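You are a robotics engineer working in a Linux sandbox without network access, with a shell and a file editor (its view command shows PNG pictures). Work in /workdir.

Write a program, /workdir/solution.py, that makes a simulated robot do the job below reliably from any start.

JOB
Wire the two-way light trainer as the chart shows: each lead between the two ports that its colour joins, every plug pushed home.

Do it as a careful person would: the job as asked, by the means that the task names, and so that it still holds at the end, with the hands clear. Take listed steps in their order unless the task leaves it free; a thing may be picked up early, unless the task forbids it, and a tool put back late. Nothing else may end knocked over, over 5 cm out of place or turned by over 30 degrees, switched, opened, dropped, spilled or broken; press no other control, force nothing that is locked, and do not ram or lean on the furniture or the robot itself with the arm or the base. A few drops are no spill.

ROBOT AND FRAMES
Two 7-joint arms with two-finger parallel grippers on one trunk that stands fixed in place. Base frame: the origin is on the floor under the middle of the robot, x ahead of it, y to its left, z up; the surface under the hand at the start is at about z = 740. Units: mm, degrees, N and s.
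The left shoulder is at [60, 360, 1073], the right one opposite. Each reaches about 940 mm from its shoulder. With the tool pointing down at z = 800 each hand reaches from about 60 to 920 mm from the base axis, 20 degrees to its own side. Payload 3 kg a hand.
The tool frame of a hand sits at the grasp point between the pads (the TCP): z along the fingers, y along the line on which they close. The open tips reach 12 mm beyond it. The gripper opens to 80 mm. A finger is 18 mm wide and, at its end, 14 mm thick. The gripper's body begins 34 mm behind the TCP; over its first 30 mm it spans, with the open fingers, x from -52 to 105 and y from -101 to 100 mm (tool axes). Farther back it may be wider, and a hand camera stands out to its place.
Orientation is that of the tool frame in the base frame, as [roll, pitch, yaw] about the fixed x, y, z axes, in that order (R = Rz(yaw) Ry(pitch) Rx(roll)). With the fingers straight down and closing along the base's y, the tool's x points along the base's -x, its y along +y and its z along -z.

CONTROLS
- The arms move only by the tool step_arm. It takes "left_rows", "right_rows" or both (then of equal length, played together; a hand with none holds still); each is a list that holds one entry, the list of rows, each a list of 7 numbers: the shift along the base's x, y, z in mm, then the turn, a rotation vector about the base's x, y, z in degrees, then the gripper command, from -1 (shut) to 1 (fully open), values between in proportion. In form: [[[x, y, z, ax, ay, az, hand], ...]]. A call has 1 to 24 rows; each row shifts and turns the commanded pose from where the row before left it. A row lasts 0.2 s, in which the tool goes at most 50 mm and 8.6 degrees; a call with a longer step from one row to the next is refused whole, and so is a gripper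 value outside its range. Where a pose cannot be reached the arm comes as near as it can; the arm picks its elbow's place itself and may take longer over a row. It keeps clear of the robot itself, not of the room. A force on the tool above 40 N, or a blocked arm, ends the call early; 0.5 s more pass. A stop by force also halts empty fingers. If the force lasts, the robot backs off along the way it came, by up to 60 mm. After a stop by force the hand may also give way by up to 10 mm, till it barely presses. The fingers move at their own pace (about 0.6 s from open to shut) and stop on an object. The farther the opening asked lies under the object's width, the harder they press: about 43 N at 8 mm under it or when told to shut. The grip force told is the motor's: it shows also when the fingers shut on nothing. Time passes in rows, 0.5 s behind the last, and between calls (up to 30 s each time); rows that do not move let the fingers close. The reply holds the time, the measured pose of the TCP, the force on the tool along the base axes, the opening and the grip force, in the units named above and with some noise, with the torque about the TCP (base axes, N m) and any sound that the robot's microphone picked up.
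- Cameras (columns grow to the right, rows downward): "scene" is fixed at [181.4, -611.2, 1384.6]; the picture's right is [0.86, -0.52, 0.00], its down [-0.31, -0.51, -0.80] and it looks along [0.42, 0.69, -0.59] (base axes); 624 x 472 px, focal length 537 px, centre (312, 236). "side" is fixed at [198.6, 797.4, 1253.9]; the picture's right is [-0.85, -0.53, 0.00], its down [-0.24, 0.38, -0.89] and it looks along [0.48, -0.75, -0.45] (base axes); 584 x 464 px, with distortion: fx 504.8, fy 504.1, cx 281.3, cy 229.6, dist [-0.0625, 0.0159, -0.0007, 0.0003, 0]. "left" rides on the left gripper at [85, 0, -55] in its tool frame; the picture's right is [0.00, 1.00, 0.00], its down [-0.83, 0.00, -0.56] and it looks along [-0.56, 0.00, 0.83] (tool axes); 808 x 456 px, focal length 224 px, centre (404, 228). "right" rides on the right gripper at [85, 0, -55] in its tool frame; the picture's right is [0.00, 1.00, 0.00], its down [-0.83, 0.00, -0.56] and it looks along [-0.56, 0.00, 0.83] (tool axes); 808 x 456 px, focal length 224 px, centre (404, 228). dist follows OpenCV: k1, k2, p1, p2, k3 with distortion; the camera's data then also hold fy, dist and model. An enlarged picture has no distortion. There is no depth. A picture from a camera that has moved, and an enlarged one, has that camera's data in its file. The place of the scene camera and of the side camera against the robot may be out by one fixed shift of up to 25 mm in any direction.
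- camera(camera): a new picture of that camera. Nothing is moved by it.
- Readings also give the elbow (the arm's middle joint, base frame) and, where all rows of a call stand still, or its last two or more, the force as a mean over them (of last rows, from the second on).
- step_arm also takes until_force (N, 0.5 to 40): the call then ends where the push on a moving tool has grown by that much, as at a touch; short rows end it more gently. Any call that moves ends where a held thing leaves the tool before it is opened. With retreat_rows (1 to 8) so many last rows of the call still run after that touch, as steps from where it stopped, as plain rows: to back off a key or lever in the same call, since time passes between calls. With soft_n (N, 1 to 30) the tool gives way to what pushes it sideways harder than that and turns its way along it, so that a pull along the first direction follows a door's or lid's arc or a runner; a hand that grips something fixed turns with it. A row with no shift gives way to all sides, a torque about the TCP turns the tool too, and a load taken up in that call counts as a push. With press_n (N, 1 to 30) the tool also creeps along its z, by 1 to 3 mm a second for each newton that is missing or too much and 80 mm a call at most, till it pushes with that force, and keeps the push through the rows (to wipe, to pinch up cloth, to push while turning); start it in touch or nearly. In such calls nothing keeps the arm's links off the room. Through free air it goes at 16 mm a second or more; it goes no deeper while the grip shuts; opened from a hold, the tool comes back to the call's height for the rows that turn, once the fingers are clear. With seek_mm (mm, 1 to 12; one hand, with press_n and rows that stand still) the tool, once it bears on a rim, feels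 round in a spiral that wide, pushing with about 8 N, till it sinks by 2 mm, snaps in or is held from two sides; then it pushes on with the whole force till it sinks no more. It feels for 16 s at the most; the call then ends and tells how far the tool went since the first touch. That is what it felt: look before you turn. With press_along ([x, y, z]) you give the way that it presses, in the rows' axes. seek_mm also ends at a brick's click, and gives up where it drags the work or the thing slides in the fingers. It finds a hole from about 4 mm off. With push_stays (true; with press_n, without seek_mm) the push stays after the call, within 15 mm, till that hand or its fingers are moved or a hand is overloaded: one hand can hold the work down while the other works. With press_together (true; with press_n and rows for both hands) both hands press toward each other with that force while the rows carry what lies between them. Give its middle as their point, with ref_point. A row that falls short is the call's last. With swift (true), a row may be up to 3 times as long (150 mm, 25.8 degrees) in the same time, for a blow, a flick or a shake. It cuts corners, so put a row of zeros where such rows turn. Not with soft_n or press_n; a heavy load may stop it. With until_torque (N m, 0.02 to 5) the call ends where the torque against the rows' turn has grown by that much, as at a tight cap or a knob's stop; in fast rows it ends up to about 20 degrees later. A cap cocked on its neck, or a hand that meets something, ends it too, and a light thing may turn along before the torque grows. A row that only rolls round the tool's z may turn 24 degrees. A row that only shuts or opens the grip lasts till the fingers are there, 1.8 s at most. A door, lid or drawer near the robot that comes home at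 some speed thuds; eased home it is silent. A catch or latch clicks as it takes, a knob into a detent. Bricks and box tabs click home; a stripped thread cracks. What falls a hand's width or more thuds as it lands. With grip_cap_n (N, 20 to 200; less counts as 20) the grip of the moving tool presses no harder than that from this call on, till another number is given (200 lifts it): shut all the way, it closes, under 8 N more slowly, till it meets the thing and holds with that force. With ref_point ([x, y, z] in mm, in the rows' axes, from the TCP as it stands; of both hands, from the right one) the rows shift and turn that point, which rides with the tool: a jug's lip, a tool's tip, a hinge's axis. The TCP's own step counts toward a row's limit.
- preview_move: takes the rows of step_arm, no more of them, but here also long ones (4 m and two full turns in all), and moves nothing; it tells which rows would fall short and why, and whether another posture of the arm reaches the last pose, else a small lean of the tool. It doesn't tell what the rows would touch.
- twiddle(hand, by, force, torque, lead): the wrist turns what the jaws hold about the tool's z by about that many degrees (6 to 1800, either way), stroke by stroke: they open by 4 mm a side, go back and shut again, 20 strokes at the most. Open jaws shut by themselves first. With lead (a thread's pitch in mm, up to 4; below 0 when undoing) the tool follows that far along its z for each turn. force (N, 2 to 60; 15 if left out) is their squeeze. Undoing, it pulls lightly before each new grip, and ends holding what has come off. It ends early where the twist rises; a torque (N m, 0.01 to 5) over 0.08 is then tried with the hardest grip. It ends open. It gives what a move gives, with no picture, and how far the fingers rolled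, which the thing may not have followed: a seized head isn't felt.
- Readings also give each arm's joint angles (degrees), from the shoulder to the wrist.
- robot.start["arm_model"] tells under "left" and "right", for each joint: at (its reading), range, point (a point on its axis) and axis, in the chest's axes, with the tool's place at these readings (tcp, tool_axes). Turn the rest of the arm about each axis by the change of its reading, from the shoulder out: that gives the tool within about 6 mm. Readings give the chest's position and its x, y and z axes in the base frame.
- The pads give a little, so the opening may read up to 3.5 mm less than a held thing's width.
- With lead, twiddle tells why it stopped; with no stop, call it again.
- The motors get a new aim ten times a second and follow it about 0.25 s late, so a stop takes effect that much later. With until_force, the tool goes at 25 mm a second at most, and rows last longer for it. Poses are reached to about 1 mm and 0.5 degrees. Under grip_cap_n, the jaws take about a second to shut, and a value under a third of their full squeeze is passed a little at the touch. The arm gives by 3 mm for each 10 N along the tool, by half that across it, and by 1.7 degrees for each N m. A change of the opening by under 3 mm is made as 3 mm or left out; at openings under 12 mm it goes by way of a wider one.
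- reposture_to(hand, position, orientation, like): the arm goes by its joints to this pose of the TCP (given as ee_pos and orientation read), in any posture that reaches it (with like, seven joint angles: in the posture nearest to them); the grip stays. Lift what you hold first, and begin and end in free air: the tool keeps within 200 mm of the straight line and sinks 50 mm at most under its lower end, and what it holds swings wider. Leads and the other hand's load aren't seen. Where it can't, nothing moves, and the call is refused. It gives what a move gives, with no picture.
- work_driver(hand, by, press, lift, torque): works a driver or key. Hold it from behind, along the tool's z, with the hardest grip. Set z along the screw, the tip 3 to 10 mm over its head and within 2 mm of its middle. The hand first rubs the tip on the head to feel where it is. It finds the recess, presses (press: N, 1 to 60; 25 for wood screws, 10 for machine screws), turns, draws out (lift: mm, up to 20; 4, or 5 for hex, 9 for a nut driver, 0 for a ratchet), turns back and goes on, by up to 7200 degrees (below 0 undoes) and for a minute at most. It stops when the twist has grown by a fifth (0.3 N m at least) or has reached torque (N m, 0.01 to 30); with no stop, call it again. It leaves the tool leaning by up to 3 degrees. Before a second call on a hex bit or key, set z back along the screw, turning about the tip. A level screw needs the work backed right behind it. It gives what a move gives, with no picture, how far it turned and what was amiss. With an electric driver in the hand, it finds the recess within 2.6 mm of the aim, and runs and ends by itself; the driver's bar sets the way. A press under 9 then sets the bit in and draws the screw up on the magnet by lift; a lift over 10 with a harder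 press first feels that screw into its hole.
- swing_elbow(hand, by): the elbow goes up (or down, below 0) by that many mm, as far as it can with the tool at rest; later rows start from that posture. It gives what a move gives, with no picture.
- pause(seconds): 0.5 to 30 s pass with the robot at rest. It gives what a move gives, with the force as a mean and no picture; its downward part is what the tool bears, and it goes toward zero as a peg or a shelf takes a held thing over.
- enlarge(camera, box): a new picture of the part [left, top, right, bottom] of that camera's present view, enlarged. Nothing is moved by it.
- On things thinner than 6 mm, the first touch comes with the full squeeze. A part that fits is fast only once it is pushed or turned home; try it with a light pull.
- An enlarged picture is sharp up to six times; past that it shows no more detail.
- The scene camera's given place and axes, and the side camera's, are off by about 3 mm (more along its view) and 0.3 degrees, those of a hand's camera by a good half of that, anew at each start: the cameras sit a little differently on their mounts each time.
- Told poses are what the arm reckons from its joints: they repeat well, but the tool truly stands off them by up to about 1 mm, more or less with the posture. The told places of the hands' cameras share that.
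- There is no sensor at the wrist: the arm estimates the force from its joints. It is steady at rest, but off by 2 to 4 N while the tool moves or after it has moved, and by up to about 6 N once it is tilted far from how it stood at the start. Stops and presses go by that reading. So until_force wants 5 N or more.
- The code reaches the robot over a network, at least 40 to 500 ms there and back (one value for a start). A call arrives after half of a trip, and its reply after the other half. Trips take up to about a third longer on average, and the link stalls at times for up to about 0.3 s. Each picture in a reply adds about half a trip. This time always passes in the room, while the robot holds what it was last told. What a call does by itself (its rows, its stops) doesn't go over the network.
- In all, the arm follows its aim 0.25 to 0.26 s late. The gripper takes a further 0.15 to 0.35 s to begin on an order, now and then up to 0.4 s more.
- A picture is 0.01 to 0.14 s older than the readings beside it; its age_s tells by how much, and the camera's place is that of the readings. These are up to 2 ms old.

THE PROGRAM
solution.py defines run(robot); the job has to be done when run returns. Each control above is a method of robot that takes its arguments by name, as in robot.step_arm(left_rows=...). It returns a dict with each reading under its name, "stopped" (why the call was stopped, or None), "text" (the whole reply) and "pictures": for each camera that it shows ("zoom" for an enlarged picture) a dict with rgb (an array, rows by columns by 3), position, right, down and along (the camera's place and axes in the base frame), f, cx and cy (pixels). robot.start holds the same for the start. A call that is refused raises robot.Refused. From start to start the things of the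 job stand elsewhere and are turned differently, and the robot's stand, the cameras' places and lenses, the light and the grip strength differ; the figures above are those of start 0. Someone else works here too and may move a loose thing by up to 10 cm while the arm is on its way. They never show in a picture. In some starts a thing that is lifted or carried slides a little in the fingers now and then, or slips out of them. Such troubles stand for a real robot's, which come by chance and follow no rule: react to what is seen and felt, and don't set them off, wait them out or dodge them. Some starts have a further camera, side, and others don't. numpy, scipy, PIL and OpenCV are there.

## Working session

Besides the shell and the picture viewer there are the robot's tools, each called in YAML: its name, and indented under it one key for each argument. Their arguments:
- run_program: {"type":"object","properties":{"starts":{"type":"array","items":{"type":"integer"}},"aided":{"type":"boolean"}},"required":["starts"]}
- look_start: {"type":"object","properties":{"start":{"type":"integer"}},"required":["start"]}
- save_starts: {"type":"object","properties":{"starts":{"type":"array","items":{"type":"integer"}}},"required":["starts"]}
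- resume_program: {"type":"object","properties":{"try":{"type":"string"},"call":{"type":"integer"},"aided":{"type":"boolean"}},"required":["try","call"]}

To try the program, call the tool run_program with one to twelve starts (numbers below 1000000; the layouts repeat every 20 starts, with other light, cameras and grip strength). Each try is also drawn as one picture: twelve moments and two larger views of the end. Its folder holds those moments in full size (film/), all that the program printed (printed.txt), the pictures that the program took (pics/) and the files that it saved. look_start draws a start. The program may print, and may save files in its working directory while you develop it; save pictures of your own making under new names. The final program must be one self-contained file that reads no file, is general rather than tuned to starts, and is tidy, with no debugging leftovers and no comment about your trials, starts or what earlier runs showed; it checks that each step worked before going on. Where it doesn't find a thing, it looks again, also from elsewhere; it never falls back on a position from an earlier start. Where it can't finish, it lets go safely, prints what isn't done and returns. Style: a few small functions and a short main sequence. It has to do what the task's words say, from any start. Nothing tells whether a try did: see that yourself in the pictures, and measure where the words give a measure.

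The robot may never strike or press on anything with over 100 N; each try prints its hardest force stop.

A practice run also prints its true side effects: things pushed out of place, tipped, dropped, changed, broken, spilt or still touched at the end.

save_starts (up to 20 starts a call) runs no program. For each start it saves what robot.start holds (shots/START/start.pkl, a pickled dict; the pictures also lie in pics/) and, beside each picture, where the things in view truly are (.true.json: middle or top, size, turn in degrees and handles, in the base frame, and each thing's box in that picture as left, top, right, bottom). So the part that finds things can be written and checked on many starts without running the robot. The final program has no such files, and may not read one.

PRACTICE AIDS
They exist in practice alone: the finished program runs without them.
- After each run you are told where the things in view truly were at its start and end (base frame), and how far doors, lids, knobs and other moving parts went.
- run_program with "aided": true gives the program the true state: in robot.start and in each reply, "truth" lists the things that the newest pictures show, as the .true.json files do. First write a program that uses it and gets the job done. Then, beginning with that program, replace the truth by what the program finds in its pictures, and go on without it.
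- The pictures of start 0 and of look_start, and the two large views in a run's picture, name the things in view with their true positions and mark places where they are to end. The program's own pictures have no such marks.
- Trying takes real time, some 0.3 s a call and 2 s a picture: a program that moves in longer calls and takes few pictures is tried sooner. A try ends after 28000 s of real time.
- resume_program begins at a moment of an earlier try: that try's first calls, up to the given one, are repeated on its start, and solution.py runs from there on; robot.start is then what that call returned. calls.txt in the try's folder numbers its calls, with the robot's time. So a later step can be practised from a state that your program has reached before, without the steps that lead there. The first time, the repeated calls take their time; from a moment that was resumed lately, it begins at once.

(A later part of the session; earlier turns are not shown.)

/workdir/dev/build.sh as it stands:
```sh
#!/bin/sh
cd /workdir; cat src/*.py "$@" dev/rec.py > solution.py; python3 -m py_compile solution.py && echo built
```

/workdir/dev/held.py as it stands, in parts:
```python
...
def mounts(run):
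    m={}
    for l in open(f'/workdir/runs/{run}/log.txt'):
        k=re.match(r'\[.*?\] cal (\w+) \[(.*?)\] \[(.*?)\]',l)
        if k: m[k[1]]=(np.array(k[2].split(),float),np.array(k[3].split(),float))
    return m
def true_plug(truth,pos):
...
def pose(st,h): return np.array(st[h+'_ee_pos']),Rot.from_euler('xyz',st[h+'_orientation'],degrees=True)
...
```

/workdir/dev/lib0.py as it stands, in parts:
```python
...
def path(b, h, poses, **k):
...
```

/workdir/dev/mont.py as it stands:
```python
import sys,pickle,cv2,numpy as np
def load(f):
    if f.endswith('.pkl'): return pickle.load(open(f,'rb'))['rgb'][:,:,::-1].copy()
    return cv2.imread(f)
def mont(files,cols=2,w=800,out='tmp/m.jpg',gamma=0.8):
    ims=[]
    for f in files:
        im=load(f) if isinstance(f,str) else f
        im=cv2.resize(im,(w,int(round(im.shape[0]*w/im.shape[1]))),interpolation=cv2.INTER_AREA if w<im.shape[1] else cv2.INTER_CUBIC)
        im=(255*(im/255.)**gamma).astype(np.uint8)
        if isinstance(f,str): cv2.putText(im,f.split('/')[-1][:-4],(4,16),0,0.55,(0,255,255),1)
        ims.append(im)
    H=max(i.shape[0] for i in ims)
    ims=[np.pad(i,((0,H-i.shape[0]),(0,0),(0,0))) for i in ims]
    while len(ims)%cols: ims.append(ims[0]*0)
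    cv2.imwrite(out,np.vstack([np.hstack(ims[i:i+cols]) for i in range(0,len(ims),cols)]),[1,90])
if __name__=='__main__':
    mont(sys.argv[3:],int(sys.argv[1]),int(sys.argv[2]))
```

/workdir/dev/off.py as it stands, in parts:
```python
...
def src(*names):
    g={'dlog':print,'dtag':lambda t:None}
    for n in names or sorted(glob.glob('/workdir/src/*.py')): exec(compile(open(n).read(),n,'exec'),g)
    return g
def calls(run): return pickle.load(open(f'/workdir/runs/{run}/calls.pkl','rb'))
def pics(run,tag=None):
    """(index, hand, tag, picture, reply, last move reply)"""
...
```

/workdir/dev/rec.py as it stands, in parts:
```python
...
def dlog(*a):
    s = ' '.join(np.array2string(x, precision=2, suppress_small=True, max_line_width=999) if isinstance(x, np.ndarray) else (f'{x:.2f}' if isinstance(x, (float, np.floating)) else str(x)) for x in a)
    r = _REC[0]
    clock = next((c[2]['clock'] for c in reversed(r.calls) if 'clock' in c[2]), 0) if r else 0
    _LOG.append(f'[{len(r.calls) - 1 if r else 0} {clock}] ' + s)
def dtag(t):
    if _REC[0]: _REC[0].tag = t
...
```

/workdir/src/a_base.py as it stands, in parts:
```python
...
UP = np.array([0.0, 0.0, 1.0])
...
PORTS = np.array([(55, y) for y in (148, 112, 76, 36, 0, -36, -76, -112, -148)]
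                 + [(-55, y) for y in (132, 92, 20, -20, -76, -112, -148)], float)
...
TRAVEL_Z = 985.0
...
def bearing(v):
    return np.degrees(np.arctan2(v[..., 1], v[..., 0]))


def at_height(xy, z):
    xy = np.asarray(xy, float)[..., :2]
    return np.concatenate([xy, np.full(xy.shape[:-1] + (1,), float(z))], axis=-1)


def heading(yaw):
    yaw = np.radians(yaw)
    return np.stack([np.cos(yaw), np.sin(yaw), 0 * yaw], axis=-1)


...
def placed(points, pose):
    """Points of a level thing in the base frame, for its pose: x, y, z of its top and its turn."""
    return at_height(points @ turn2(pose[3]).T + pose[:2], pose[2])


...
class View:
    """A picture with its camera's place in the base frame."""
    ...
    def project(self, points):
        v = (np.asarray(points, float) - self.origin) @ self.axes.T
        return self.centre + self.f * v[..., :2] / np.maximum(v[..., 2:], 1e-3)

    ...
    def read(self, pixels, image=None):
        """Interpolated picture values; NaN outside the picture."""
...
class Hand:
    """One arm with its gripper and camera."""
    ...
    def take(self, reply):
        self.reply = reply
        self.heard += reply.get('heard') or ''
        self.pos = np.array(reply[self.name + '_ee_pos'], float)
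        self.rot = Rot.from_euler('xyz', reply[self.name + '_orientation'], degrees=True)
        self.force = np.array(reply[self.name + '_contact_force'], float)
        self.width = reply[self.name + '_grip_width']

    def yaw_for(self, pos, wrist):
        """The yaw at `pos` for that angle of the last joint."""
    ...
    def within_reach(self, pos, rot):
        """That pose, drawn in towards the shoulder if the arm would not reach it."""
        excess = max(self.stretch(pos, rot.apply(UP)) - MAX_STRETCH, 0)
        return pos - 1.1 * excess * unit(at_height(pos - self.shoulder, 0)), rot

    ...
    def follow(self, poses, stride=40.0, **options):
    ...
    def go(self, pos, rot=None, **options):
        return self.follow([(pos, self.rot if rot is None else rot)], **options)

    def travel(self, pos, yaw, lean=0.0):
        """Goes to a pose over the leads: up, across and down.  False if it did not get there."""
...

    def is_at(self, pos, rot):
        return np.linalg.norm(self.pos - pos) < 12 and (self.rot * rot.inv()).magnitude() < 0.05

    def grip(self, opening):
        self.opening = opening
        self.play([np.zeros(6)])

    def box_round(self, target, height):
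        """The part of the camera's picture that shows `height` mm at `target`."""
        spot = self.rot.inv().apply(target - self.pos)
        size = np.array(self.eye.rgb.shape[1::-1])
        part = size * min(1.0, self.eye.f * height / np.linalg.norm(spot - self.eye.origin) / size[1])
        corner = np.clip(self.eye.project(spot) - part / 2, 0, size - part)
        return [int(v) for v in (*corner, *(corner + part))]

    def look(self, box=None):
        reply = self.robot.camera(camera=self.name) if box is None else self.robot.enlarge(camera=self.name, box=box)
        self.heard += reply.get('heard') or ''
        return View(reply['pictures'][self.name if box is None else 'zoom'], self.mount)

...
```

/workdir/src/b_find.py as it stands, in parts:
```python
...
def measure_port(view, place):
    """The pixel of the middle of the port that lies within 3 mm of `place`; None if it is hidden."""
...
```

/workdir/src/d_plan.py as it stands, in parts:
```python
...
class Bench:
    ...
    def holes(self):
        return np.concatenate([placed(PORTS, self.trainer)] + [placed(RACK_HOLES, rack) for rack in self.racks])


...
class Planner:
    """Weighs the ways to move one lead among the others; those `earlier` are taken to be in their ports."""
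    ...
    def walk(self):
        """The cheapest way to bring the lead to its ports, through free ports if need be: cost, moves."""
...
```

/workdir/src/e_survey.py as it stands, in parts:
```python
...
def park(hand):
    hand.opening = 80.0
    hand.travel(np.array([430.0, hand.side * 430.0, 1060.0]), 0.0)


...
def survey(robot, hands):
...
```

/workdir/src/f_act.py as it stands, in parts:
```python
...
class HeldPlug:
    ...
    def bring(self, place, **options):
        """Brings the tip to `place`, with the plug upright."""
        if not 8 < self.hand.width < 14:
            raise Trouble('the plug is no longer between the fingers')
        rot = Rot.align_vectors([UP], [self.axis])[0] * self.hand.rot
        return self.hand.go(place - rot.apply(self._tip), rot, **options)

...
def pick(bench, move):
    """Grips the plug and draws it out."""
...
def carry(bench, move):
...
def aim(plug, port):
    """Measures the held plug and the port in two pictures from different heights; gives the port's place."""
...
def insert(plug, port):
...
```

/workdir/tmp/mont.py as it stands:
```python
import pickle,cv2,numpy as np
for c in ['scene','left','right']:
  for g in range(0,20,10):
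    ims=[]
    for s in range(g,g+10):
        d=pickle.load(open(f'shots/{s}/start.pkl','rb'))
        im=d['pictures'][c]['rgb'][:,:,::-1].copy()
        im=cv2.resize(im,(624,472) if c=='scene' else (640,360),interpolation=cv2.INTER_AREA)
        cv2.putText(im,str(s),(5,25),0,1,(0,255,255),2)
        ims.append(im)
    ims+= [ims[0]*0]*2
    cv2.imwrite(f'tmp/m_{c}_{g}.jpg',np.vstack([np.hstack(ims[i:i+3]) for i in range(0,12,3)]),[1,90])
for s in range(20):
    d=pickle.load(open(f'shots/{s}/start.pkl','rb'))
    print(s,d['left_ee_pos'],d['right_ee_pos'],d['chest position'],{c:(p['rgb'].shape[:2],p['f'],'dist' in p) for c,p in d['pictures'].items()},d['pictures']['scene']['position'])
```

```bash
cd /workdir && cat dev/viz.py; cat > /tmp/t.py <<'E'
import sys; sys.path.insert(0,'/workdir/dev')
from held import *
from mont import mont
g=src(); globals().update(g)
ims=[]
for run,i in(('020_start9',293),('020_start9',303),('020_start7',None)):
    M=mounts(run); tr=np.mean([m[1] for m in M.values()],axis=0)
    P=pics(run,'first')
    p=[q for q in P if q[0]==i][0] if i else [q for q in P if q[0]>256][0]
    v=View(p[3],M[p[1]][0]); port=placed(PORTS,tr)[5]
    print(measure_port(v,port),v.project(port))
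    im=p[3]['rgb'][:,:,::-1].copy()
    for a in np.linspace(0,360,24): cv2.circle(im,tuple(v.project(port+7.5*heading(a)).astype(int).tolist()),1,(0,255,255),-1)
    ims.append(im)
mont(ims,3,640,out='/workdir/tmp/a.jpg',gamma=.7)
E
python3 /tmp/t.py
```

```text
import cv2,numpy as np
def overlay(g,v,tip,axis,lines=('FOOT_LINE','TIP_LINE','PIN_LINE','TOP_LINE'),half=90,k=1.5,text=''):
    im=cv2.resize(v.rgb[:,:,::-1],None,fx=k,fy=k,interpolation=cv2.INTER_CUBIC).clip(0,255); im=(255*(im/255.)**0.7).astype(np.uint8)
    for n in lines:
        px,_=g['trace'](v,g[n],tip+18*axis,axis)
        for u in px*k: cv2.circle(im,(int(u[0]*4-2),int(u[1]*4-2)),5,(0,255,255) if True else 0,-1,cv2.LINE_AA,2)
    c=int(np.clip(v.project(tip+30*axis)[0],half,v.rgb.shape[1]-half)*k); im=im[:,c-int(half*k):c+int(half*k)].copy()
    for i,t in enumerate(text.split('|')): cv2.putText(im,t,(2,14+15*i),0,0.45,(255,0,255),1)
    return im
def grid(ims,cols,out='/workdir/tmp/a.jpg'):
    H=max(i.shape[0] for i in ims); W=max(i.shape[1] for i in ims)
    ims=[np.pad(i,((0,H-i.shape[0]),(0,W-i.shape[1]),(0,0))) for i in ims]
    while len(ims)%cols: ims.append(ims[0]*0)
    cv2.imwrite(out,np.vstack([np.hstack(ims[i:i+cols]) for i in range(0,len(ims),cols)]),[1,88])
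None [404.19 103.03]
None [402.92 100.46]
None [387.59  78.41]
```

View /workdir/tmp/a.jpg

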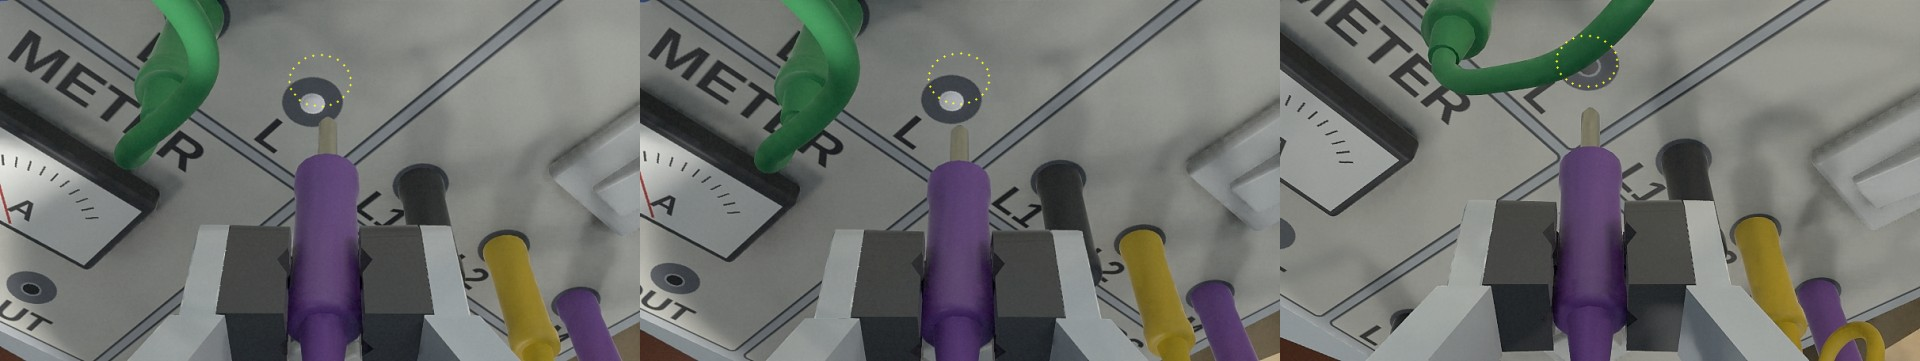

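```bash
cd /workdir
python3 - <<'E'
import sys,re; sys.path.insert(0,'/workdir/dev')
from off import *
for s in (0,1,2,3,4,5,6,7,9,12,15,17):
    C=calls(f'020_start{s}'); seen={}; out=[]
    for i,c in enumerate(C):
        for x in c[2].get('truth') or []:
            if x['name'].endswith('plug') and 785<x['centre'][2]<799 and c[3] in('after','caught','end','pre'):
                key=(x['name'],round(x['centre'][0]/20),round(x['centre'][1]/20)); z=x['centre'][2]
                if seen.get(key,791)!=z: out.append(f"{i}{c[3][0]} {x['name'][:3]} {z} t{x['tilt']}")
                seen[key]=z
    print(s,out)
print([x for x in C[0][2]['truth']][:3]); print([x['name'] for x in C[0][2]['truth']])
E
```

```text
0 ['100c gre 792.0 t0', '118c blu 792.0 t1', '125c blu 793.0 t3', '129c blu 792.0 t3', '130c blu 793.0 t2']
1 ['249c blu 792.0 t1', '253c blu 793.0 t1', '333c gre 792.0 t1']
2 ['370c red 792.0 t6', '460c red 792.0 t1']
3 ['154c blu 792.0 t2', '183c gre 792.0 t2']
4 ['98c gre 792.0 t4']
5 ['376c gre 792.0 t6']
6 ['102c blu 794.0 t1']
7 ['110c gre 792.0 t1', '353c blu 792.0 t0']
9 []
12 ['296c blu 792.0 t1', '367c gre 792.0 t5', '482c red 792.0 t1']
15 []
17 ['113c gre 792.0 t2']
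[{'name': 'red lead', 'centre': [474.0, 154.0, 850.0], 'corners': [[474.0, 219.0, 809.0], [474.0, 89.0, 809.0], [474.0, 89.0, 809.0], [474.0, 219.0, 809.0]], 'top_z': 882.0}, {'name': 'red plug', 'centre': [474.0, 219.0, 773.0], 'size': [12.0, 12.0, 58.0], 'yaw': -90.0, 'tilt': 0, 'foot_top_z': [744.0, 802.0]}, {'name': 'red plug', 'centre': [474.0, 89.0, 773.0], 'size': [12.0, 12.0, 58.0], 'yaw': -90.0, 'tilt': 0, 'foot_top_z': [744.0, 802.0]}]
['red lead', 'red plug', 'red plug', 'green lead', 'green plug', 'green plug', 'black lead', 'black plug', 'black plug', 'brown lead', 'brown plug', 'brown plug', 'blue lead', 'blue plug', 'blue plug', 'orange lead']
```

```bash
cd /workdir && python3 - <<'E'
import sys,re; sys.path.insert(0,'/workdir/dev')
from off import *
for s,n in ((2,'red'),(4,'green'),(6,'blue'),(12,'green'),(1,'blue')):
    C=calls(f'020_start{s}'); last=None; out=[]
    for i,c in enumerate(C):
        v=[(*map(int,x['centre']),x['tilt']) for x in c[2].get('truth') or [] if x['name']==n+' plug']
        if len(v)==2 and v!=last and all(a[2]<800 for a in v): out.append(f'{i}{c[3][:3]}:'+'/'.join(f'{a[2]}t{a[3]}' for a in v)); last=v
    print(s,n,*out)
E
cat runs/020_start6/printed.txt | tail -5; ls runs/020_start6
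```

```text
2 red 0:773t0/773t0 46pre:773t3/773t4 48gra:773t3/773t4 50pul:773t3/773t0 198gra:773t0/773t4 199gra:773t0/773t3 211pus:791t1/773t3 213rel:791t1/773t4 218gra:791t1/773t3 229pus:791t0/791t0 367rel:791t0/791t2 369cau:791t0/791t7 370cau:791t0/792t6 371cau:791t0/792t4 374cau:791t0/792t6 375cau:791t0/792t4 378cau:791t0/792t1 379cau:791t0/792t0 456rel:791t2/792t0 458cau:791t6/792t0 460cau:792t1/792t0
4 green 0:773t0/773t0 28gra:773t1/773t3 29gra:773t2/773t3 38pus:791t1/773t3 40rel:791t0/773t3 44gra:791t0/773t3 45gra:791t0/773t3 57pus:791t0/791t1 58rel:791t0/791t1 59rel:791t0/791t0 94rel:791t0/791t1 95rel:791t1/791t1 97cau:791t6/791t1 98cau:792t4/791t1 99cau:792t1/791t2 101cau:792t1/791t0 102cau:792t1/791t3 105cau:792t1/791t1 106cau:792t1/791t0 121ent:792t0/791t0 125rel:792t0/791t0 140ent:792t0/791t0 230ent:792t0/791t0 231pus:792t0/791t0 255pus:792t0/791t0 325rel:792t0/791t1 343ent:792t0/791t0 428wig:792t0/791t0
6 blue 0:773t0/773t0 67gra:773t3/773t0 68gra:773t3/773t2 78pus:773t4/791t1 79rel:773t4/791t1 80rel:773t4/791t0 84gra:773t5/791t0 85gra:773t4/791t0 96pus:795t2/791t0 97wig:793t2/791t0 99wig:793t1/791t0 100rel:794t1/791t0 111gra:794t1/791t1 112gra:794t1/791t1 123pus:794t1/791t1 125rel:794t1/791t1 141pus:794t1/791t0 142rel:794t1/791t0 143rel:794t1/791t1 145cau:794t1/791t0 260mis:794t1/791t0 410wig:794t1/791t1 411rel:794t1/791t2 412rel:794t1/791t1 419pul:794t1/791t1 424fir:794t1/791t1 425sec:794t1/791t0 428pus:794t0/791t0
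12 green 0:773t0/773t0 127gra:773t2/773t1 129pul:773t0/773t0 143pre:773t3/773t4 145gra:773t4/773t4 146gra:773t4/773t4 148car:773t1/773t4 212gra:773t1/773t5 213gra:773t2/773t5 228pus:791t1/773t4 232pre:791t1/773t0 234gra:791t0/773t5 235gra:791t0/773t3 245pus:791t0/791t0 273pus:795t2/791t0 274wig:791t1/791t0 275rel:791t1/791t0 276rel:791t0/791t0 289ent:791t0/791t0 364rel:791t1/791t0 365cau:791t1/791t0 366cau:791t6/791t0 367cau:792t5/791t0 368cau:792t1/791t0 376car:792t1/791t0 385rel:792t0/791t0
1 blue 0:773t0/773t0 194gra:773t3/773t0 195gra:773t3/773t1 205pus:773t4/796t2 206wig:773t4/791t1 208rel:773t4/791t0 213gra:773t5/791t0 214gra:774t5/791t0 239pus:791t0/791t0 245cau:791t3/791t1 247cau:791t0/791t1 248cau:791t4/791t0 249cau:792t1/791t1 252cau:792t4/791t1 253cau:793t1/791t1 255cau:793t0/791t1 256cau:793t2/791t1 257cau:793t1/791t1 263gra:793t0/791t0 264gra:793t0/791t1 276pus:793t0/791t1 277rel:793t0/791t0 282cau:793t0/791t2 284cau:793t0/791t1 285cau:793t1/791t2 286cau:793t1/791t1 288cau:793t1/791t2 289cau:793t0/791t2 290cau:793t2/791t1 292cau:793t1/791t2 293cau:793t1/791t1 309pus:793t0/791t1 310rel:793t0/791t0
done
calls.pkl
calls.txt
film
film.png
log.txt
pics
printed.txt
solution.py
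```

```bash
cd /workdir && cp -r src old/src_020
python3 - <<'E'
import re
s=open('src/a_base.py').read()
s=s.replace('''        self.width = reply[self.name + '_grip_width']
''','''        self.width = reply[self.name + '_grip_width']
        self.joints = reply[self.name + '_joint angles']
''')
s=s.replace('''    def is_at(self, pos, rot):''','''    def straighten(self):
        """Undoes the twist that the upper arm gathers as the hand turns to and fro."""
        if abs(self.joints[2]) < 25:
            return
        self.go(*self.within_reach(at_height(self.pos, 1070), self.rot))
        outward = bearing(self.pos - self.shoulder)
        like = [-self.side * outward, 20, 0, 110, 0, 50, self.side * (self.yaw - outward)]
        try:
            self.take(self.robot.reposture_to(hand=self.name, position=self.pos.tolist(), like=[float(v) for v in like],
                                              orientation=self.rot.as_euler('xyz', degrees=True).tolist()))
        except self.robot.Refused as refusal:
            dlog('note', 'refused', refusal)
        dlog('straight', np.array(self.joints), self.reply['stopped'])

    def is_at(self, pos, rot):''')
open('src/a_base.py','w').write(s)
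E
cat > dev/e10.py <<'E'


def run(robot):
    hands = [Hand(robot, 'left'), Hand(robot, 'right')]
    bench = survey(robot, hands)
    rng = np.random.default_rng(int(abs(bench.trainer[0]) * 10))
    pick_rows = {0: (0, 4), 1: (1, 5), 2: (2, 6), 3: (3, 7)}[int(robot.start['left_ee_pos'][0] * 10) % 4]
    for row in pick_rows:
        lead = next(l for l in bench.leads if min(l.holes) == 16 + 2 * row)
        move = Planner(bench, hands, lead).walk()[1][0]
        dlog('MOVE', lead.name, move.hand.name, np.array(move[1:4]), np.array(move[4:]).round())
        hand = move.hand
        hand.travel(at_height(bench.holes[move.source], TRAVEL_Z), move.pick_yaw, move.lean)
        dlog('joints', np.array(hand.joints)); hand.straighten()
        plug = pick(bench, move)
        carry(bench, move)
        port = bench.holes[move.target]
        box = hand.box_round(hand.pos + hand.rot.apply([0, 0, 27]), 72)
        for tilt in (14, 28, 42, -12, -24, -34):
            tilt += rng.uniform(-3, 3)
            port = aim(plug, port)
            plug.bring(port + 3 * UP); plug.bring(port + 3 * UP)
            dtag('pivot')
            plug.bring(port - 2 * UP, stride=2.5, until_force=10)
            home, tip = hand.pos.copy(), plug.tip
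            length = np.linalg.norm(home - tip)
            back = -heading(hand.yaw)
            arc = [home + length * ((np.cos(t) - 1) * UP - np.sin(t) * back) for t in np.radians(np.linspace(0, tilt, 7))]
            hand.follow([(p, hand.rot) for p in arc[1:]], stride=4)
            dlog('tilted', tilt, hand.force, hand.pos - arc[-1], 'tip', hand.rot.inv().apply(tip - hand.pos))
            low = hand.pos.copy()
            hand.go(low + 20 * UP, stride=8); dtag('t1'); hand.look(box)
            hand.go(low + 7 * UP, stride=8); dtag('t2'); hand.look(box)
            dtag('unpivot')
            hand.go(low, stride=2.5)
            hand.follow([(p, hand.rot) for p in arc[-2::-1]], stride=4)
            dlog('righted', hand.force)
            hand.go(hand.pos + 10 * UP)
        insert(plug, port)
        dtag('seat'); hand.look(box)
        lead.holes, lead.twist = {move.anchor, move.target}, move.twist
        hand.grip(24); hand.go(hand.pos + 30 * UP); hand.go(hand.pos - 40 * heading(hand.yaw))
        dlog('joints', np.array(hand.joints)); park(hand); hand.straighten()
    print('done')
E
dev/build.sh dev/e10.py; python3 - <<'E'
import pickle
print([(s,int(pickle.load(open(f'/workdir/shots/{s}/start.pkl','rb'))['left_ee_pos'][0]*10)%4) for s in range(20)])
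E
```

```text
built
[(0, 1), (1, 2), (2, 2), (3, 1), (4, 2), (5, 1), (6, 2), (7, 0), (8, 2), (9, 1), (10, 0), (11, 1), (12, 2), (13, 2), (14, 1), (15, 2), (16, 0), (17, 0), (18, 0), (19, 1)]
```

```bash
cd /workdir && sed -i "s/int(robot.start\['left_ee_pos'\]\[0\] \* 10) % 4/int(robot.start['right_ee_pos'][0] \/ 2) % 4/" dev/e10.py && dev/build.sh dev/e10.py; python3 - <<'E'
import pickle
print([(s,round(x/2%4,1)) for s in range(20) for x in [pickle.load(open(f'/workdir/shots/{s}/start.pkl','rb'))['right_ee_pos'][0]]])
E
```

```text
built
[(0, 1.4), (1, 0.3), (2, 0.5), (3, 1.9), (4, 2.0), (5, 2.8), (6, 1.8), (7, 1.8), (8, 1.4), (9, 0.4), (10, 1.1), (11, 3.9), (12, 2.8), (13, 3.9), (14, 2.2), (15, 0.6), (16, 1.0), (17, 2.6), (18, 1.1), (19, 2.6)]
```

run_program:
  starts: [2,3,5,11,13,9]
  aided: true

```text
start 2: the program ran to its end; ended at 358 s after 238 calls; force stops 8, the hardest at 61 N; side effects: red lead a is still touched; picture: runs/021_start2/film.png
truly, at the start (base frame, mm): red lead middle [524.0, 354.0, 850.0]; red plug middle [524.0, 419.0, 773.0], turned -90.0 degrees; red plug middle [524.0, 289.0, 773.0], turned -90.0 degrees; green lead middle [609.0, 354.0, 850.0]; green plug middle [609.0, 419.0, 773.0], turned -90.0 degrees; green plug middle [609.0, 289.0, 773.0], turned -90.0 degrees; black lead middle [694.0, 354.0, 850.0]; black plug middle [694.0, 419.0, 773.0], turned -90.0 degrees; black plug middle [694.0, 289.0, 773.0], turned -90.0 degrees; brown lead middle [779.0, 354.0, 850.0]; brown plug middle [779.0, 419.0, 773.0], turned -90.0 degrees; brown plug middle [779.0, 289.0, 773.0], turned -90.0 degrees; blue lead middle [524.0, -246.0, 850.0]; blue plug middle [524.0, -181.0, 773.0], turned -90.0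 degrees; blue plug middle [524.0, -311.0, 773.0], turned -90.0 degrees; orange lead middle [609.0, -246.0, 850.0]
truly, at the end (base frame, mm): red lead middle [561.0, 250.0, 805.0]; red plug middle [541.0, 173.0, 886.0], turned -89.0 degrees; red plug middle [475.0, 266.0, 746.0], turned 88.0 degrees; green lead middle [608.0, 349.0, 849.0]; green plug middle [609.0, 420.0, 773.0], turned -90.0 degrees; green plug middle [609.0, 288.0, 773.0], turned -90.0 degrees; black lead middle [694.0, 354.0, 850.0]; black plug middle [694.0, 419.0, 773.0], turned -90.0 degrees; black plug middle [694.0, 289.0, 773.0], turned -90.0 degrees; brown lead middle [779.0, 354.0, 850.0]; brown plug middle [779.0, 419.0, 773.0], turned -90.0 degrees; brown plug middle [779.0, 289.0, 773.0], turned -90.0 degrees; blue lead middle [524.0, -246.0, 850.0]; blue plug middle [524.0, -181.0, 773.0], turned -90.0 degrees; blue plug middle [524.0, -311.0, 773.0], turned -90.0 degrees; orange lead middle [609.0, -246.0, 850.0]
<run_path>.Trouble: the plug did not go in

start 3: the program ran to its end; ended at 207 s after 201 calls; force stops 0; side effects: green lead a is still touched; picture: runs/021_start3/film.png
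truly, at the start (base frame, mm): red lead middle [574.0, 254.0, 850.0]; red plug middle [574.0, 319.0, 773.0], turned -90.0 degrees; red plug middle [574.0, 189.0, 773.0], turned -90.0 degrees; green lead middle [659.0, 254.0, 850.0]; green plug middle [659.0, 319.0, 773.0], turned -90.0 degrees; green plug middle [659.0, 189.0, 773.0], turned -90.0 degrees; black lead middle [744.0, 254.0, 850.0]; black plug middle [744.0, 319.0, 773.0], turned -90.0 degrees; black plug middle [744.0, 189.0, 773.0], turned -90.0 degrees; brown lead middle [829.0, 254.0, 850.0]; brown plug middle [829.0, 319.0, 773.0], turned -90.0 degrees; brown plug middle [829.0, 189.0, 773.0], turned -90.0 degrees; blue lead middle [574.0, -346.0, 850.0]; blue plug middle [574.0, -281.0, 773.0], turned -90.0 degrees; blue plug middle [574.0, -411.0, 773.0], turned -90.0 degrees; orange lead middle [659.0, -346.0, 850.0]
truly, at the end (base frame, mm): red lead middle [574.0, 254.0, 850.0]; red plug middle [574.0, 319.0, 773.0], turned -90.0 degrees; red plug middle [574.0, 189.0, 773.0], turned -90.0 degrees; green lead middle [671.0, 114.0, 881.0]; green plug middle [700.0, 29.0, 873.0], turned 159.0 degrees; green plug middle [659.0, 188.0, 773.0], turned 114.0 degrees; black lead middle [740.0, 248.0, 849.0]; black plug middle [744.0, 320.0, 773.0], turned -91.0 degrees; black plug middle [744.0, 188.0, 773.0], turned -88.0 degrees; brown lead middle [829.0, 254.0, 850.0]; brown plug middle [829.0, 319.0, 773.0], turned -90.0 degrees; brown plug middle [829.0, 189.0, 773.0], turned -90.0 degrees; blue lead middle [574.0, -346.0, 850.0]; blue plug middle [574.0, -281.0, 773.0], turned -90.0 degrees; blue plug middle [574.0, -411.0, 773.0], turned -90.0 degrees; orange lead middle [659.0, -346.0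, 850.0]
<run_path>.Trouble: the plug did not go in

start 5: the program ran to its end; ended at 306 s after 293 calls; force stops 49, the hardest at 72 N; side effects: black lead a is still touched; green lead is still touched; black lead is still touched; picture: runs/021_start5/film.png
truly, at the start (base frame, mm): red lead middle [574.0, 204.0, 850.0]; red plug middle [574.0, 269.0, 773.0], turned -90.0 degrees; red plug middle [574.0, 139.0, 773.0], turned -90.0 degrees; green lead middle [659.0, 204.0, 850.0]; green plug middle [659.0, 269.0, 773.0], turned -90.0 degrees; green plug middle [659.0, 139.0, 773.0], turned -90.0 degrees; black lead middle [744.0, 204.0, 850.0]; black plug middle [744.0, 269.0, 773.0], turned -90.0 degrees; black plug middle [744.0, 139.0, 773.0], turned -90.0 degrees; brown lead middle [829.0, 204.0, 850.0]; brown plug middle [829.0, 269.0, 773.0], turned -90.0 degrees; brown plug middle [829.0, 139.0, 773.0], turned -90.0 degrees; blue lead middle [574.0, -396.0, 850.0]; blue plug middle [574.0, -331.0, 773.0], turned -90.0 degrees; blue plug middle [574.0, -461.0, 773.0], turned -90.0 degrees; orange lead middle [659.0, -396.0, 850.0]
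truly, at the end (base frame, mm): red lead middle [574.0, 204.0, 850.0]; red plug middle [574.0, 269.0, 773.0], turned -90.0 degrees; red plug middle [574.0, 139.0, 773.0], turned -90.0 degrees; green lead middle [647.0, 205.0, 849.0]; green plug middle [658.0, 269.0, 773.0], turned -97.0 degrees; green plug middle [658.0, 139.0, 773.0], turned -89.0 degrees; black lead middle [685.0, 116.0, 812.0]; black plug middle [672.0, 30.0, 825.0], turned 168.0 degrees; black plug middle [743.0, 140.0, 773.0], turned 46.0 degrees; brown lead middle [828.0, 198.0, 849.0]; brown plug middle [829.0, 270.0, 773.0], turned -90.0 degrees; brown plug middle [829.0, 138.0, 773.0], turned -90.0 degrees; blue lead middle [574.0, -396.0, 850.0]; blue plug middle [574.0, -331.0, 773.0], turned -90.0 degrees; blue plug middle [574.0, -461.0, 773.0], turned -90.0 degrees; orange lead middle [659.0, -396.0, 850.0]
<run_path>.Trouble: the plug did not go in

start 11: the program ran to its end; ended at 419 s after 366 calls; force stops 0; side effects: yellow lead b is still touched; picture: runs/021_start11/film.png
truly, at the start (base frame, mm): red lead middle [474.0, 254.0, 850.0]; red plug middle [474.0, 319.0, 773.0], turned -90.0 degrees; red plug middle [474.0, 189.0, 773.0], turned -90.0 degrees; green lead middle [559.0, 254.0, 850.0]; green plug middle [559.0, 319.0, 773.0], turned -90.0 degrees; green plug middle [559.0, 189.0, 773.0], turned -90.0 degrees; black lead middle [644.0, 254.0, 850.0]; black plug middle [644.0, 319.0, 773.0], turned -90.0 degrees; black plug middle [644.0, 189.0, 773.0], turned -90.0 degrees; brown lead middle [729.0, 254.0, 850.0]; brown plug middle [729.0, 319.0, 773.0], turned -90.0 degrees; brown plug middle [729.0, 189.0, 773.0], turned -90.0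 degrees; blue lead middle [474.0, -346.0, 850.0]; blue plug middle [474.0, -281.0, 773.0], turned -90.0 degrees; blue plug middle [474.0, -411.0, 773.0], turned -90.0 degrees; orange lead middle [559.0, -346.0, 850.0]
truly, at the end (base frame, mm): red lead middle [474.0, 254.0, 850.0]; red plug middle [474.0, 319.0, 773.0], turned -90.0 degrees; red plug middle [474.0, 189.0, 773.0], turned -90.0 degrees; green lead middle [559.0, 254.0, 850.0]; green plug middle [559.0, 319.0, 773.0], turned -90.0 degrees; green plug middle [559.0, 189.0, 773.0], turned -90.0 degrees; black lead middle [644.0, 249.0, 850.0]; black plug middle [644.0, 319.0, 773.0], turned -90.0 degrees; black plug middle [644.0, 188.0, 773.0], turned -90.0 degrees; brown lead middle [684.0, 164.0, 856.0]; brown plug middle [619.0, 118.0, 791.0], turned 37.0 degrees; brown plug middle [730.0, 190.0, 773.0], turned 31.0 degrees; blue lead middle [474.0, -346.0, 850.0]; blue plug middle [474.0, -281.0, 773.0], turned -90.0 degrees; blue plug middle [474.0, -411.0, 773.0], turned -90.0 degrees; orange lead middle [559.0, -346.0, 850.0]
<run_path>.Trouble: the plug did not go in

start 13: the program ran to its end; ended at 295 s after 211 calls; force stops 15, the hardest at 53 N; side effects: brown lead a is still touched; picture: runs/021_start13/film.png
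truly, at the start (base frame, mm): red lead middle [474.0, 354.0, 850.0]; red plug middle [474.0, 419.0, 773.0], turned -90.0 degrees; red plug middle [474.0, 289.0, 773.0], turned -90.0 degrees; green lead middle [559.0, 354.0, 850.0]; green plug middle [559.0, 419.0, 773.0], turned -90.0 degrees; green plug middle [559.0, 289.0, 773.0], turned -90.0 degrees; black lead middle [644.0, 354.0, 850.0]; black plug middle [644.0, 419.0, 773.0], turned -90.0 degrees; black plug middle [644.0, 289.0, 773.0], turned -90.0 degrees; brown lead middle [729.0, 354.0, 850.0]; brown plug middle [729.0, 419.0, 773.0], turned -90.0 degrees; brown plug middle [729.0, 289.0, 773.0], turned -90.0 degrees; blue lead middle [474.0, -246.0, 850.0]; blue plug middle [474.0, -181.0, 773.0], turned -90.0 degrees; blue plug middle [474.0, -311.0, 773.0], turned -90.0 degrees; orange lead middle [559.0, -246.0, 850.0]
truly, at the end (base frame, mm): red lead middle [474.0, 354.0, 850.0]; red plug middle [474.0, 419.0, 773.0], turned -90.0 degrees; red plug middle [474.0, 289.0, 773.0], turned -90.0 degrees; green lead middle [559.0, 354.0, 850.0]; green plug middle [559.0, 419.0, 773.0], turned -90.0 degrees; green plug middle [559.0, 289.0, 773.0], turned -90.0 degrees; black lead middle [644.0, 353.0, 850.0]; black plug middle [644.0, 419.0, 773.0], turned -90.0 degrees; black plug middle [644.0, 289.0, 773.0], turned -90.0 degrees; brown lead middle [700.0, 265.0, 856.0]; brown plug middle [608.0, 184.0, 833.0], turned 78.0 degrees; brown plug middle [730.0, 290.0, 773.0], turned 36.0 degrees; blue lead middle [474.0, -246.0, 850.0]; blue plug middle [474.0, -181.0, 773.0], turned -90.0 degrees; blue plug middle [474.0, -311.0, 773.0], turned -90.0 degrees; orange lead middle [559.0, -246.0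, 850.0]
<run_path>.Trouble: the plug did not go in

start 9: the program ran to its end; ended at 299 s after 218 calls; force stops 0; side effects: red lead a is still touched; red lead is still touched; picture: runs/021_start9/film.png
truly, at the start (base frame, mm): red lead middle [474.0, 354.0, 850.0]; red plug middle [474.0, 419.0, 773.0], turned -90.0 degrees; red plug middle [474.0, 289.0, 773.0], turned -90.0 degrees; green lead middle [559.0, 354.0, 850.0]; green plug middle [559.0, 419.0, 773.0], turned -90.0 degrees; green plug middle [559.0, 289.0, 773.0], turned -90.0 degrees; black lead middle [644.0, 354.0, 850.0]; black plug middle [644.0, 419.0, 773.0], turned -90.0 degrees; black plug middle [644.0, 289.0, 773.0], turned -90.0 degrees; brown lead middle [729.0, 354.0, 850.0]; brown plug middle [729.0, 419.0, 773.0], turned -90.0 degrees; brown plug middle [729.0, 289.0, 773.0], turned -90.0 degrees; blue lead middle [474.0, -246.0, 850.0]; blue plug middle [474.0, -181.0, 773.0], turned -90.0 degrees; blue plug middle [474.0, -311.0, 773.0], turned -90.0 degrees; orange lead middle [559.0, -246.0, 850.0]
truly, at the end (base frame, mm): red lead middle [485.0, 229.0, 854.0]; red plug middle [482.0, 134.0, 821.0], turned 57.0 degrees; red plug middle [475.0, 290.0, 773.0], turned 96.0 degrees; green lead middle [559.0, 349.0, 850.0]; green plug middle [559.0, 419.0, 773.0], turned -90.0 degrees; green plug middle [559.0, 288.0, 773.0], turned -90.0 degrees; black lead middle [644.0, 354.0, 850.0]; black plug middle [644.0, 419.0, 773.0], turned -90.0 degrees; black plug middle [644.0, 289.0, 773.0], turned -90.0 degrees; brown lead middle [729.0, 354.0, 850.0]; brown plug middle [729.0, 419.0, 773.0], turned -90.0 degrees; brown plug middle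 [729.0, 289.0, 773.0], turned -90.0 degrees; blue lead middle [474.0, -246.0, 850.0]; blue plug middle [474.0, -181.0, 773.0], turned -90.0 degrees; blue plug middle [474.0, -311.0, 773.0], turned -90.0 degrees; orange lead middle [559.0, -246.0, 850.0]
<run_path>.Trouble: the plug did not go in
```

```bash
cd /workdir && cat > /tmp/t.py <<'E'
import sys; sys.path.insert(0,'/workdir/dev')
from held import *
for s in (2,3,5,9,11,13):
    run=f'021_start{s}'; C=calls(run); out=[]
    L={int(l[1:].split()[0]):l for l in open(f'runs/{run}/log.txt') if 'tilted' in l or 'righted' in l}
    for i,(n,k,r,t) in enumerate(C):
        if i in L:
            h='left' if 'left_rows' in k else 'right'; pos,rot=pose(r,h); tp=true_plug(r.get('truth') or [],pos)
            w=L[i].split()
            e=''
            if tp: 
                a=rot.inv().apply(tp[2]); tip=rot.inv().apply(tp[1]-29*tp[2]-pos); e=f'{np.degrees(np.arctan2(-a[0],-a[2])):.0f}({tip[0]:.0f},{tip[2]:.0f})'
            out.append((f'\n  {i} T{float(w[3]):.0f}' if w[2]=='tilted' else ' R')+f' {e} F{np.linalg.norm(r[h+"_contact_force"]):.0f}')
    print(run,*out[:16])
E
python3 /tmp/t.py; grep -h "joints\|straight\|refus" runs/021_*/log.txt | cut -c1-120
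```

```text
021_start2 
  41 T12 5(2,46) F6  R 5(2,46) F3 
  60 T31 27(17,42) F11  R 27(17,42) F2 
  83 T42 44(27,34) F26  R 43(26,34) F1 
  106 T-13 44(26,34) F7  R 43(26,35) F2 
  125 T-25 43(26,34) F11  R 48(28,32) F2 
  144 T-33 47(28,32) F1  R 47(29,32) F3
021_start3 
  40 T15 10(8,46) F4  R 1(0,46) F4 
  55 T26 22(16,42) F6  R 22(16,43) F1 
  74 T41 23(17,42) F2  R 23(17,42) F1 
  89 T-13 22(16,42) F1  R 22(17,42) F1 
  104 T-25 22(16,42) F1  R 21(16,43) F1 
  119 T-35 22(16,42) F2  R 22(16,42) F3
021_start5 
  41 T15 3(2,46) F5  R -3(-2,46) F6 
  56 T25 23(17,42) F6  R 23(17,42) F2 
  79 T40 34(24,38) F17  R 34(24,38) F2 
  106 T-13 35(24,38) F19  R 83(41,16) F7 
  129 T-22 88(41,13) F19  R 134(33,-13) F3 
  160 T-36 140(30,-15) F7  R 145(27,-16) F2
021_start9 
  41 T16 9(4,45) F8  R 9(5,45) F2 
  60 T29 15(9,43) F15  R 15(9,44) F3 
  79 T42 29(19,39) F24  R 30(19,39) F1 
  98 T-14 30(19,39) F4  R 30(18,39) F3 
  113 T-26 28(18,39) F12  R 28(18,39) F2 
  132 T-35 16(10,43) F14  R 16(9,43) F2
021_start11 
  40 T11 7(4,46) F6  R 1(-0,46) F8 
  59 T29 16(11,44) F12  R 15(10,44) F2 
  78 T42 37(24,36) F18  R 38(24,36) F1 
  109 T-9 37(24,36) F9  R 36(23,37) F1 
  128 T-23 35(22,37) F8  R 36(23,37) F2 
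  143 T-31 9(4,44) F5  R 8(4,44) F2 
  184 T15  F5  R  F7 
  203 T26  F8  R  F0
021_start13 
  40 T12 7(6,46) F5  R 6(5,46) F2 
  59 T29 22(17,43) F8  R 18(14,43) F1 
  78 T41 41(27,35) F16  R 41(27,35) F2 
  97 T-13 41(27,35) F2  R 41(27,35) F4 
  112 T-22 41(27,35) F7  R 41(27,35) F3 
  139 T-31 41(27,35) F3  R 41(27,35) F3
[26 55.0] joints [ -4.8  26.1  10.8  95.8 -10.3  58.9 -80.3]
[166 211.3] joints [ 52.8  31.3 -23.6 119.1   5.6  30.   73.5]
[169 218.2] straight [-10.4 -30.2  -0.2 148.4  -0.4  62.  -10.8] None
[170 221.8] joints [-15.7  26.5  14.5  95.6 -12.5  58.8 -91. ]
[26 55.4] joints [-13.3  26.2  10.8  95.7 -10.3  58.5 -92.4]
[26 56.5] joints [ -5.7  -6.8  -0.4 140.5  -5.8  45.9 -93.8]
[26 51.9] joints [ -4.3  14.1   9.6 113.7  -8.2  51.9 -92.7]
[26 50.2] joints [  0.   29.9  10.6  89.4 -11.   62.  -80. ]
[26 53.1] joints [ -5.5 -15.2  -1.4 149.5  -6.2  45.4 -93.5]
```

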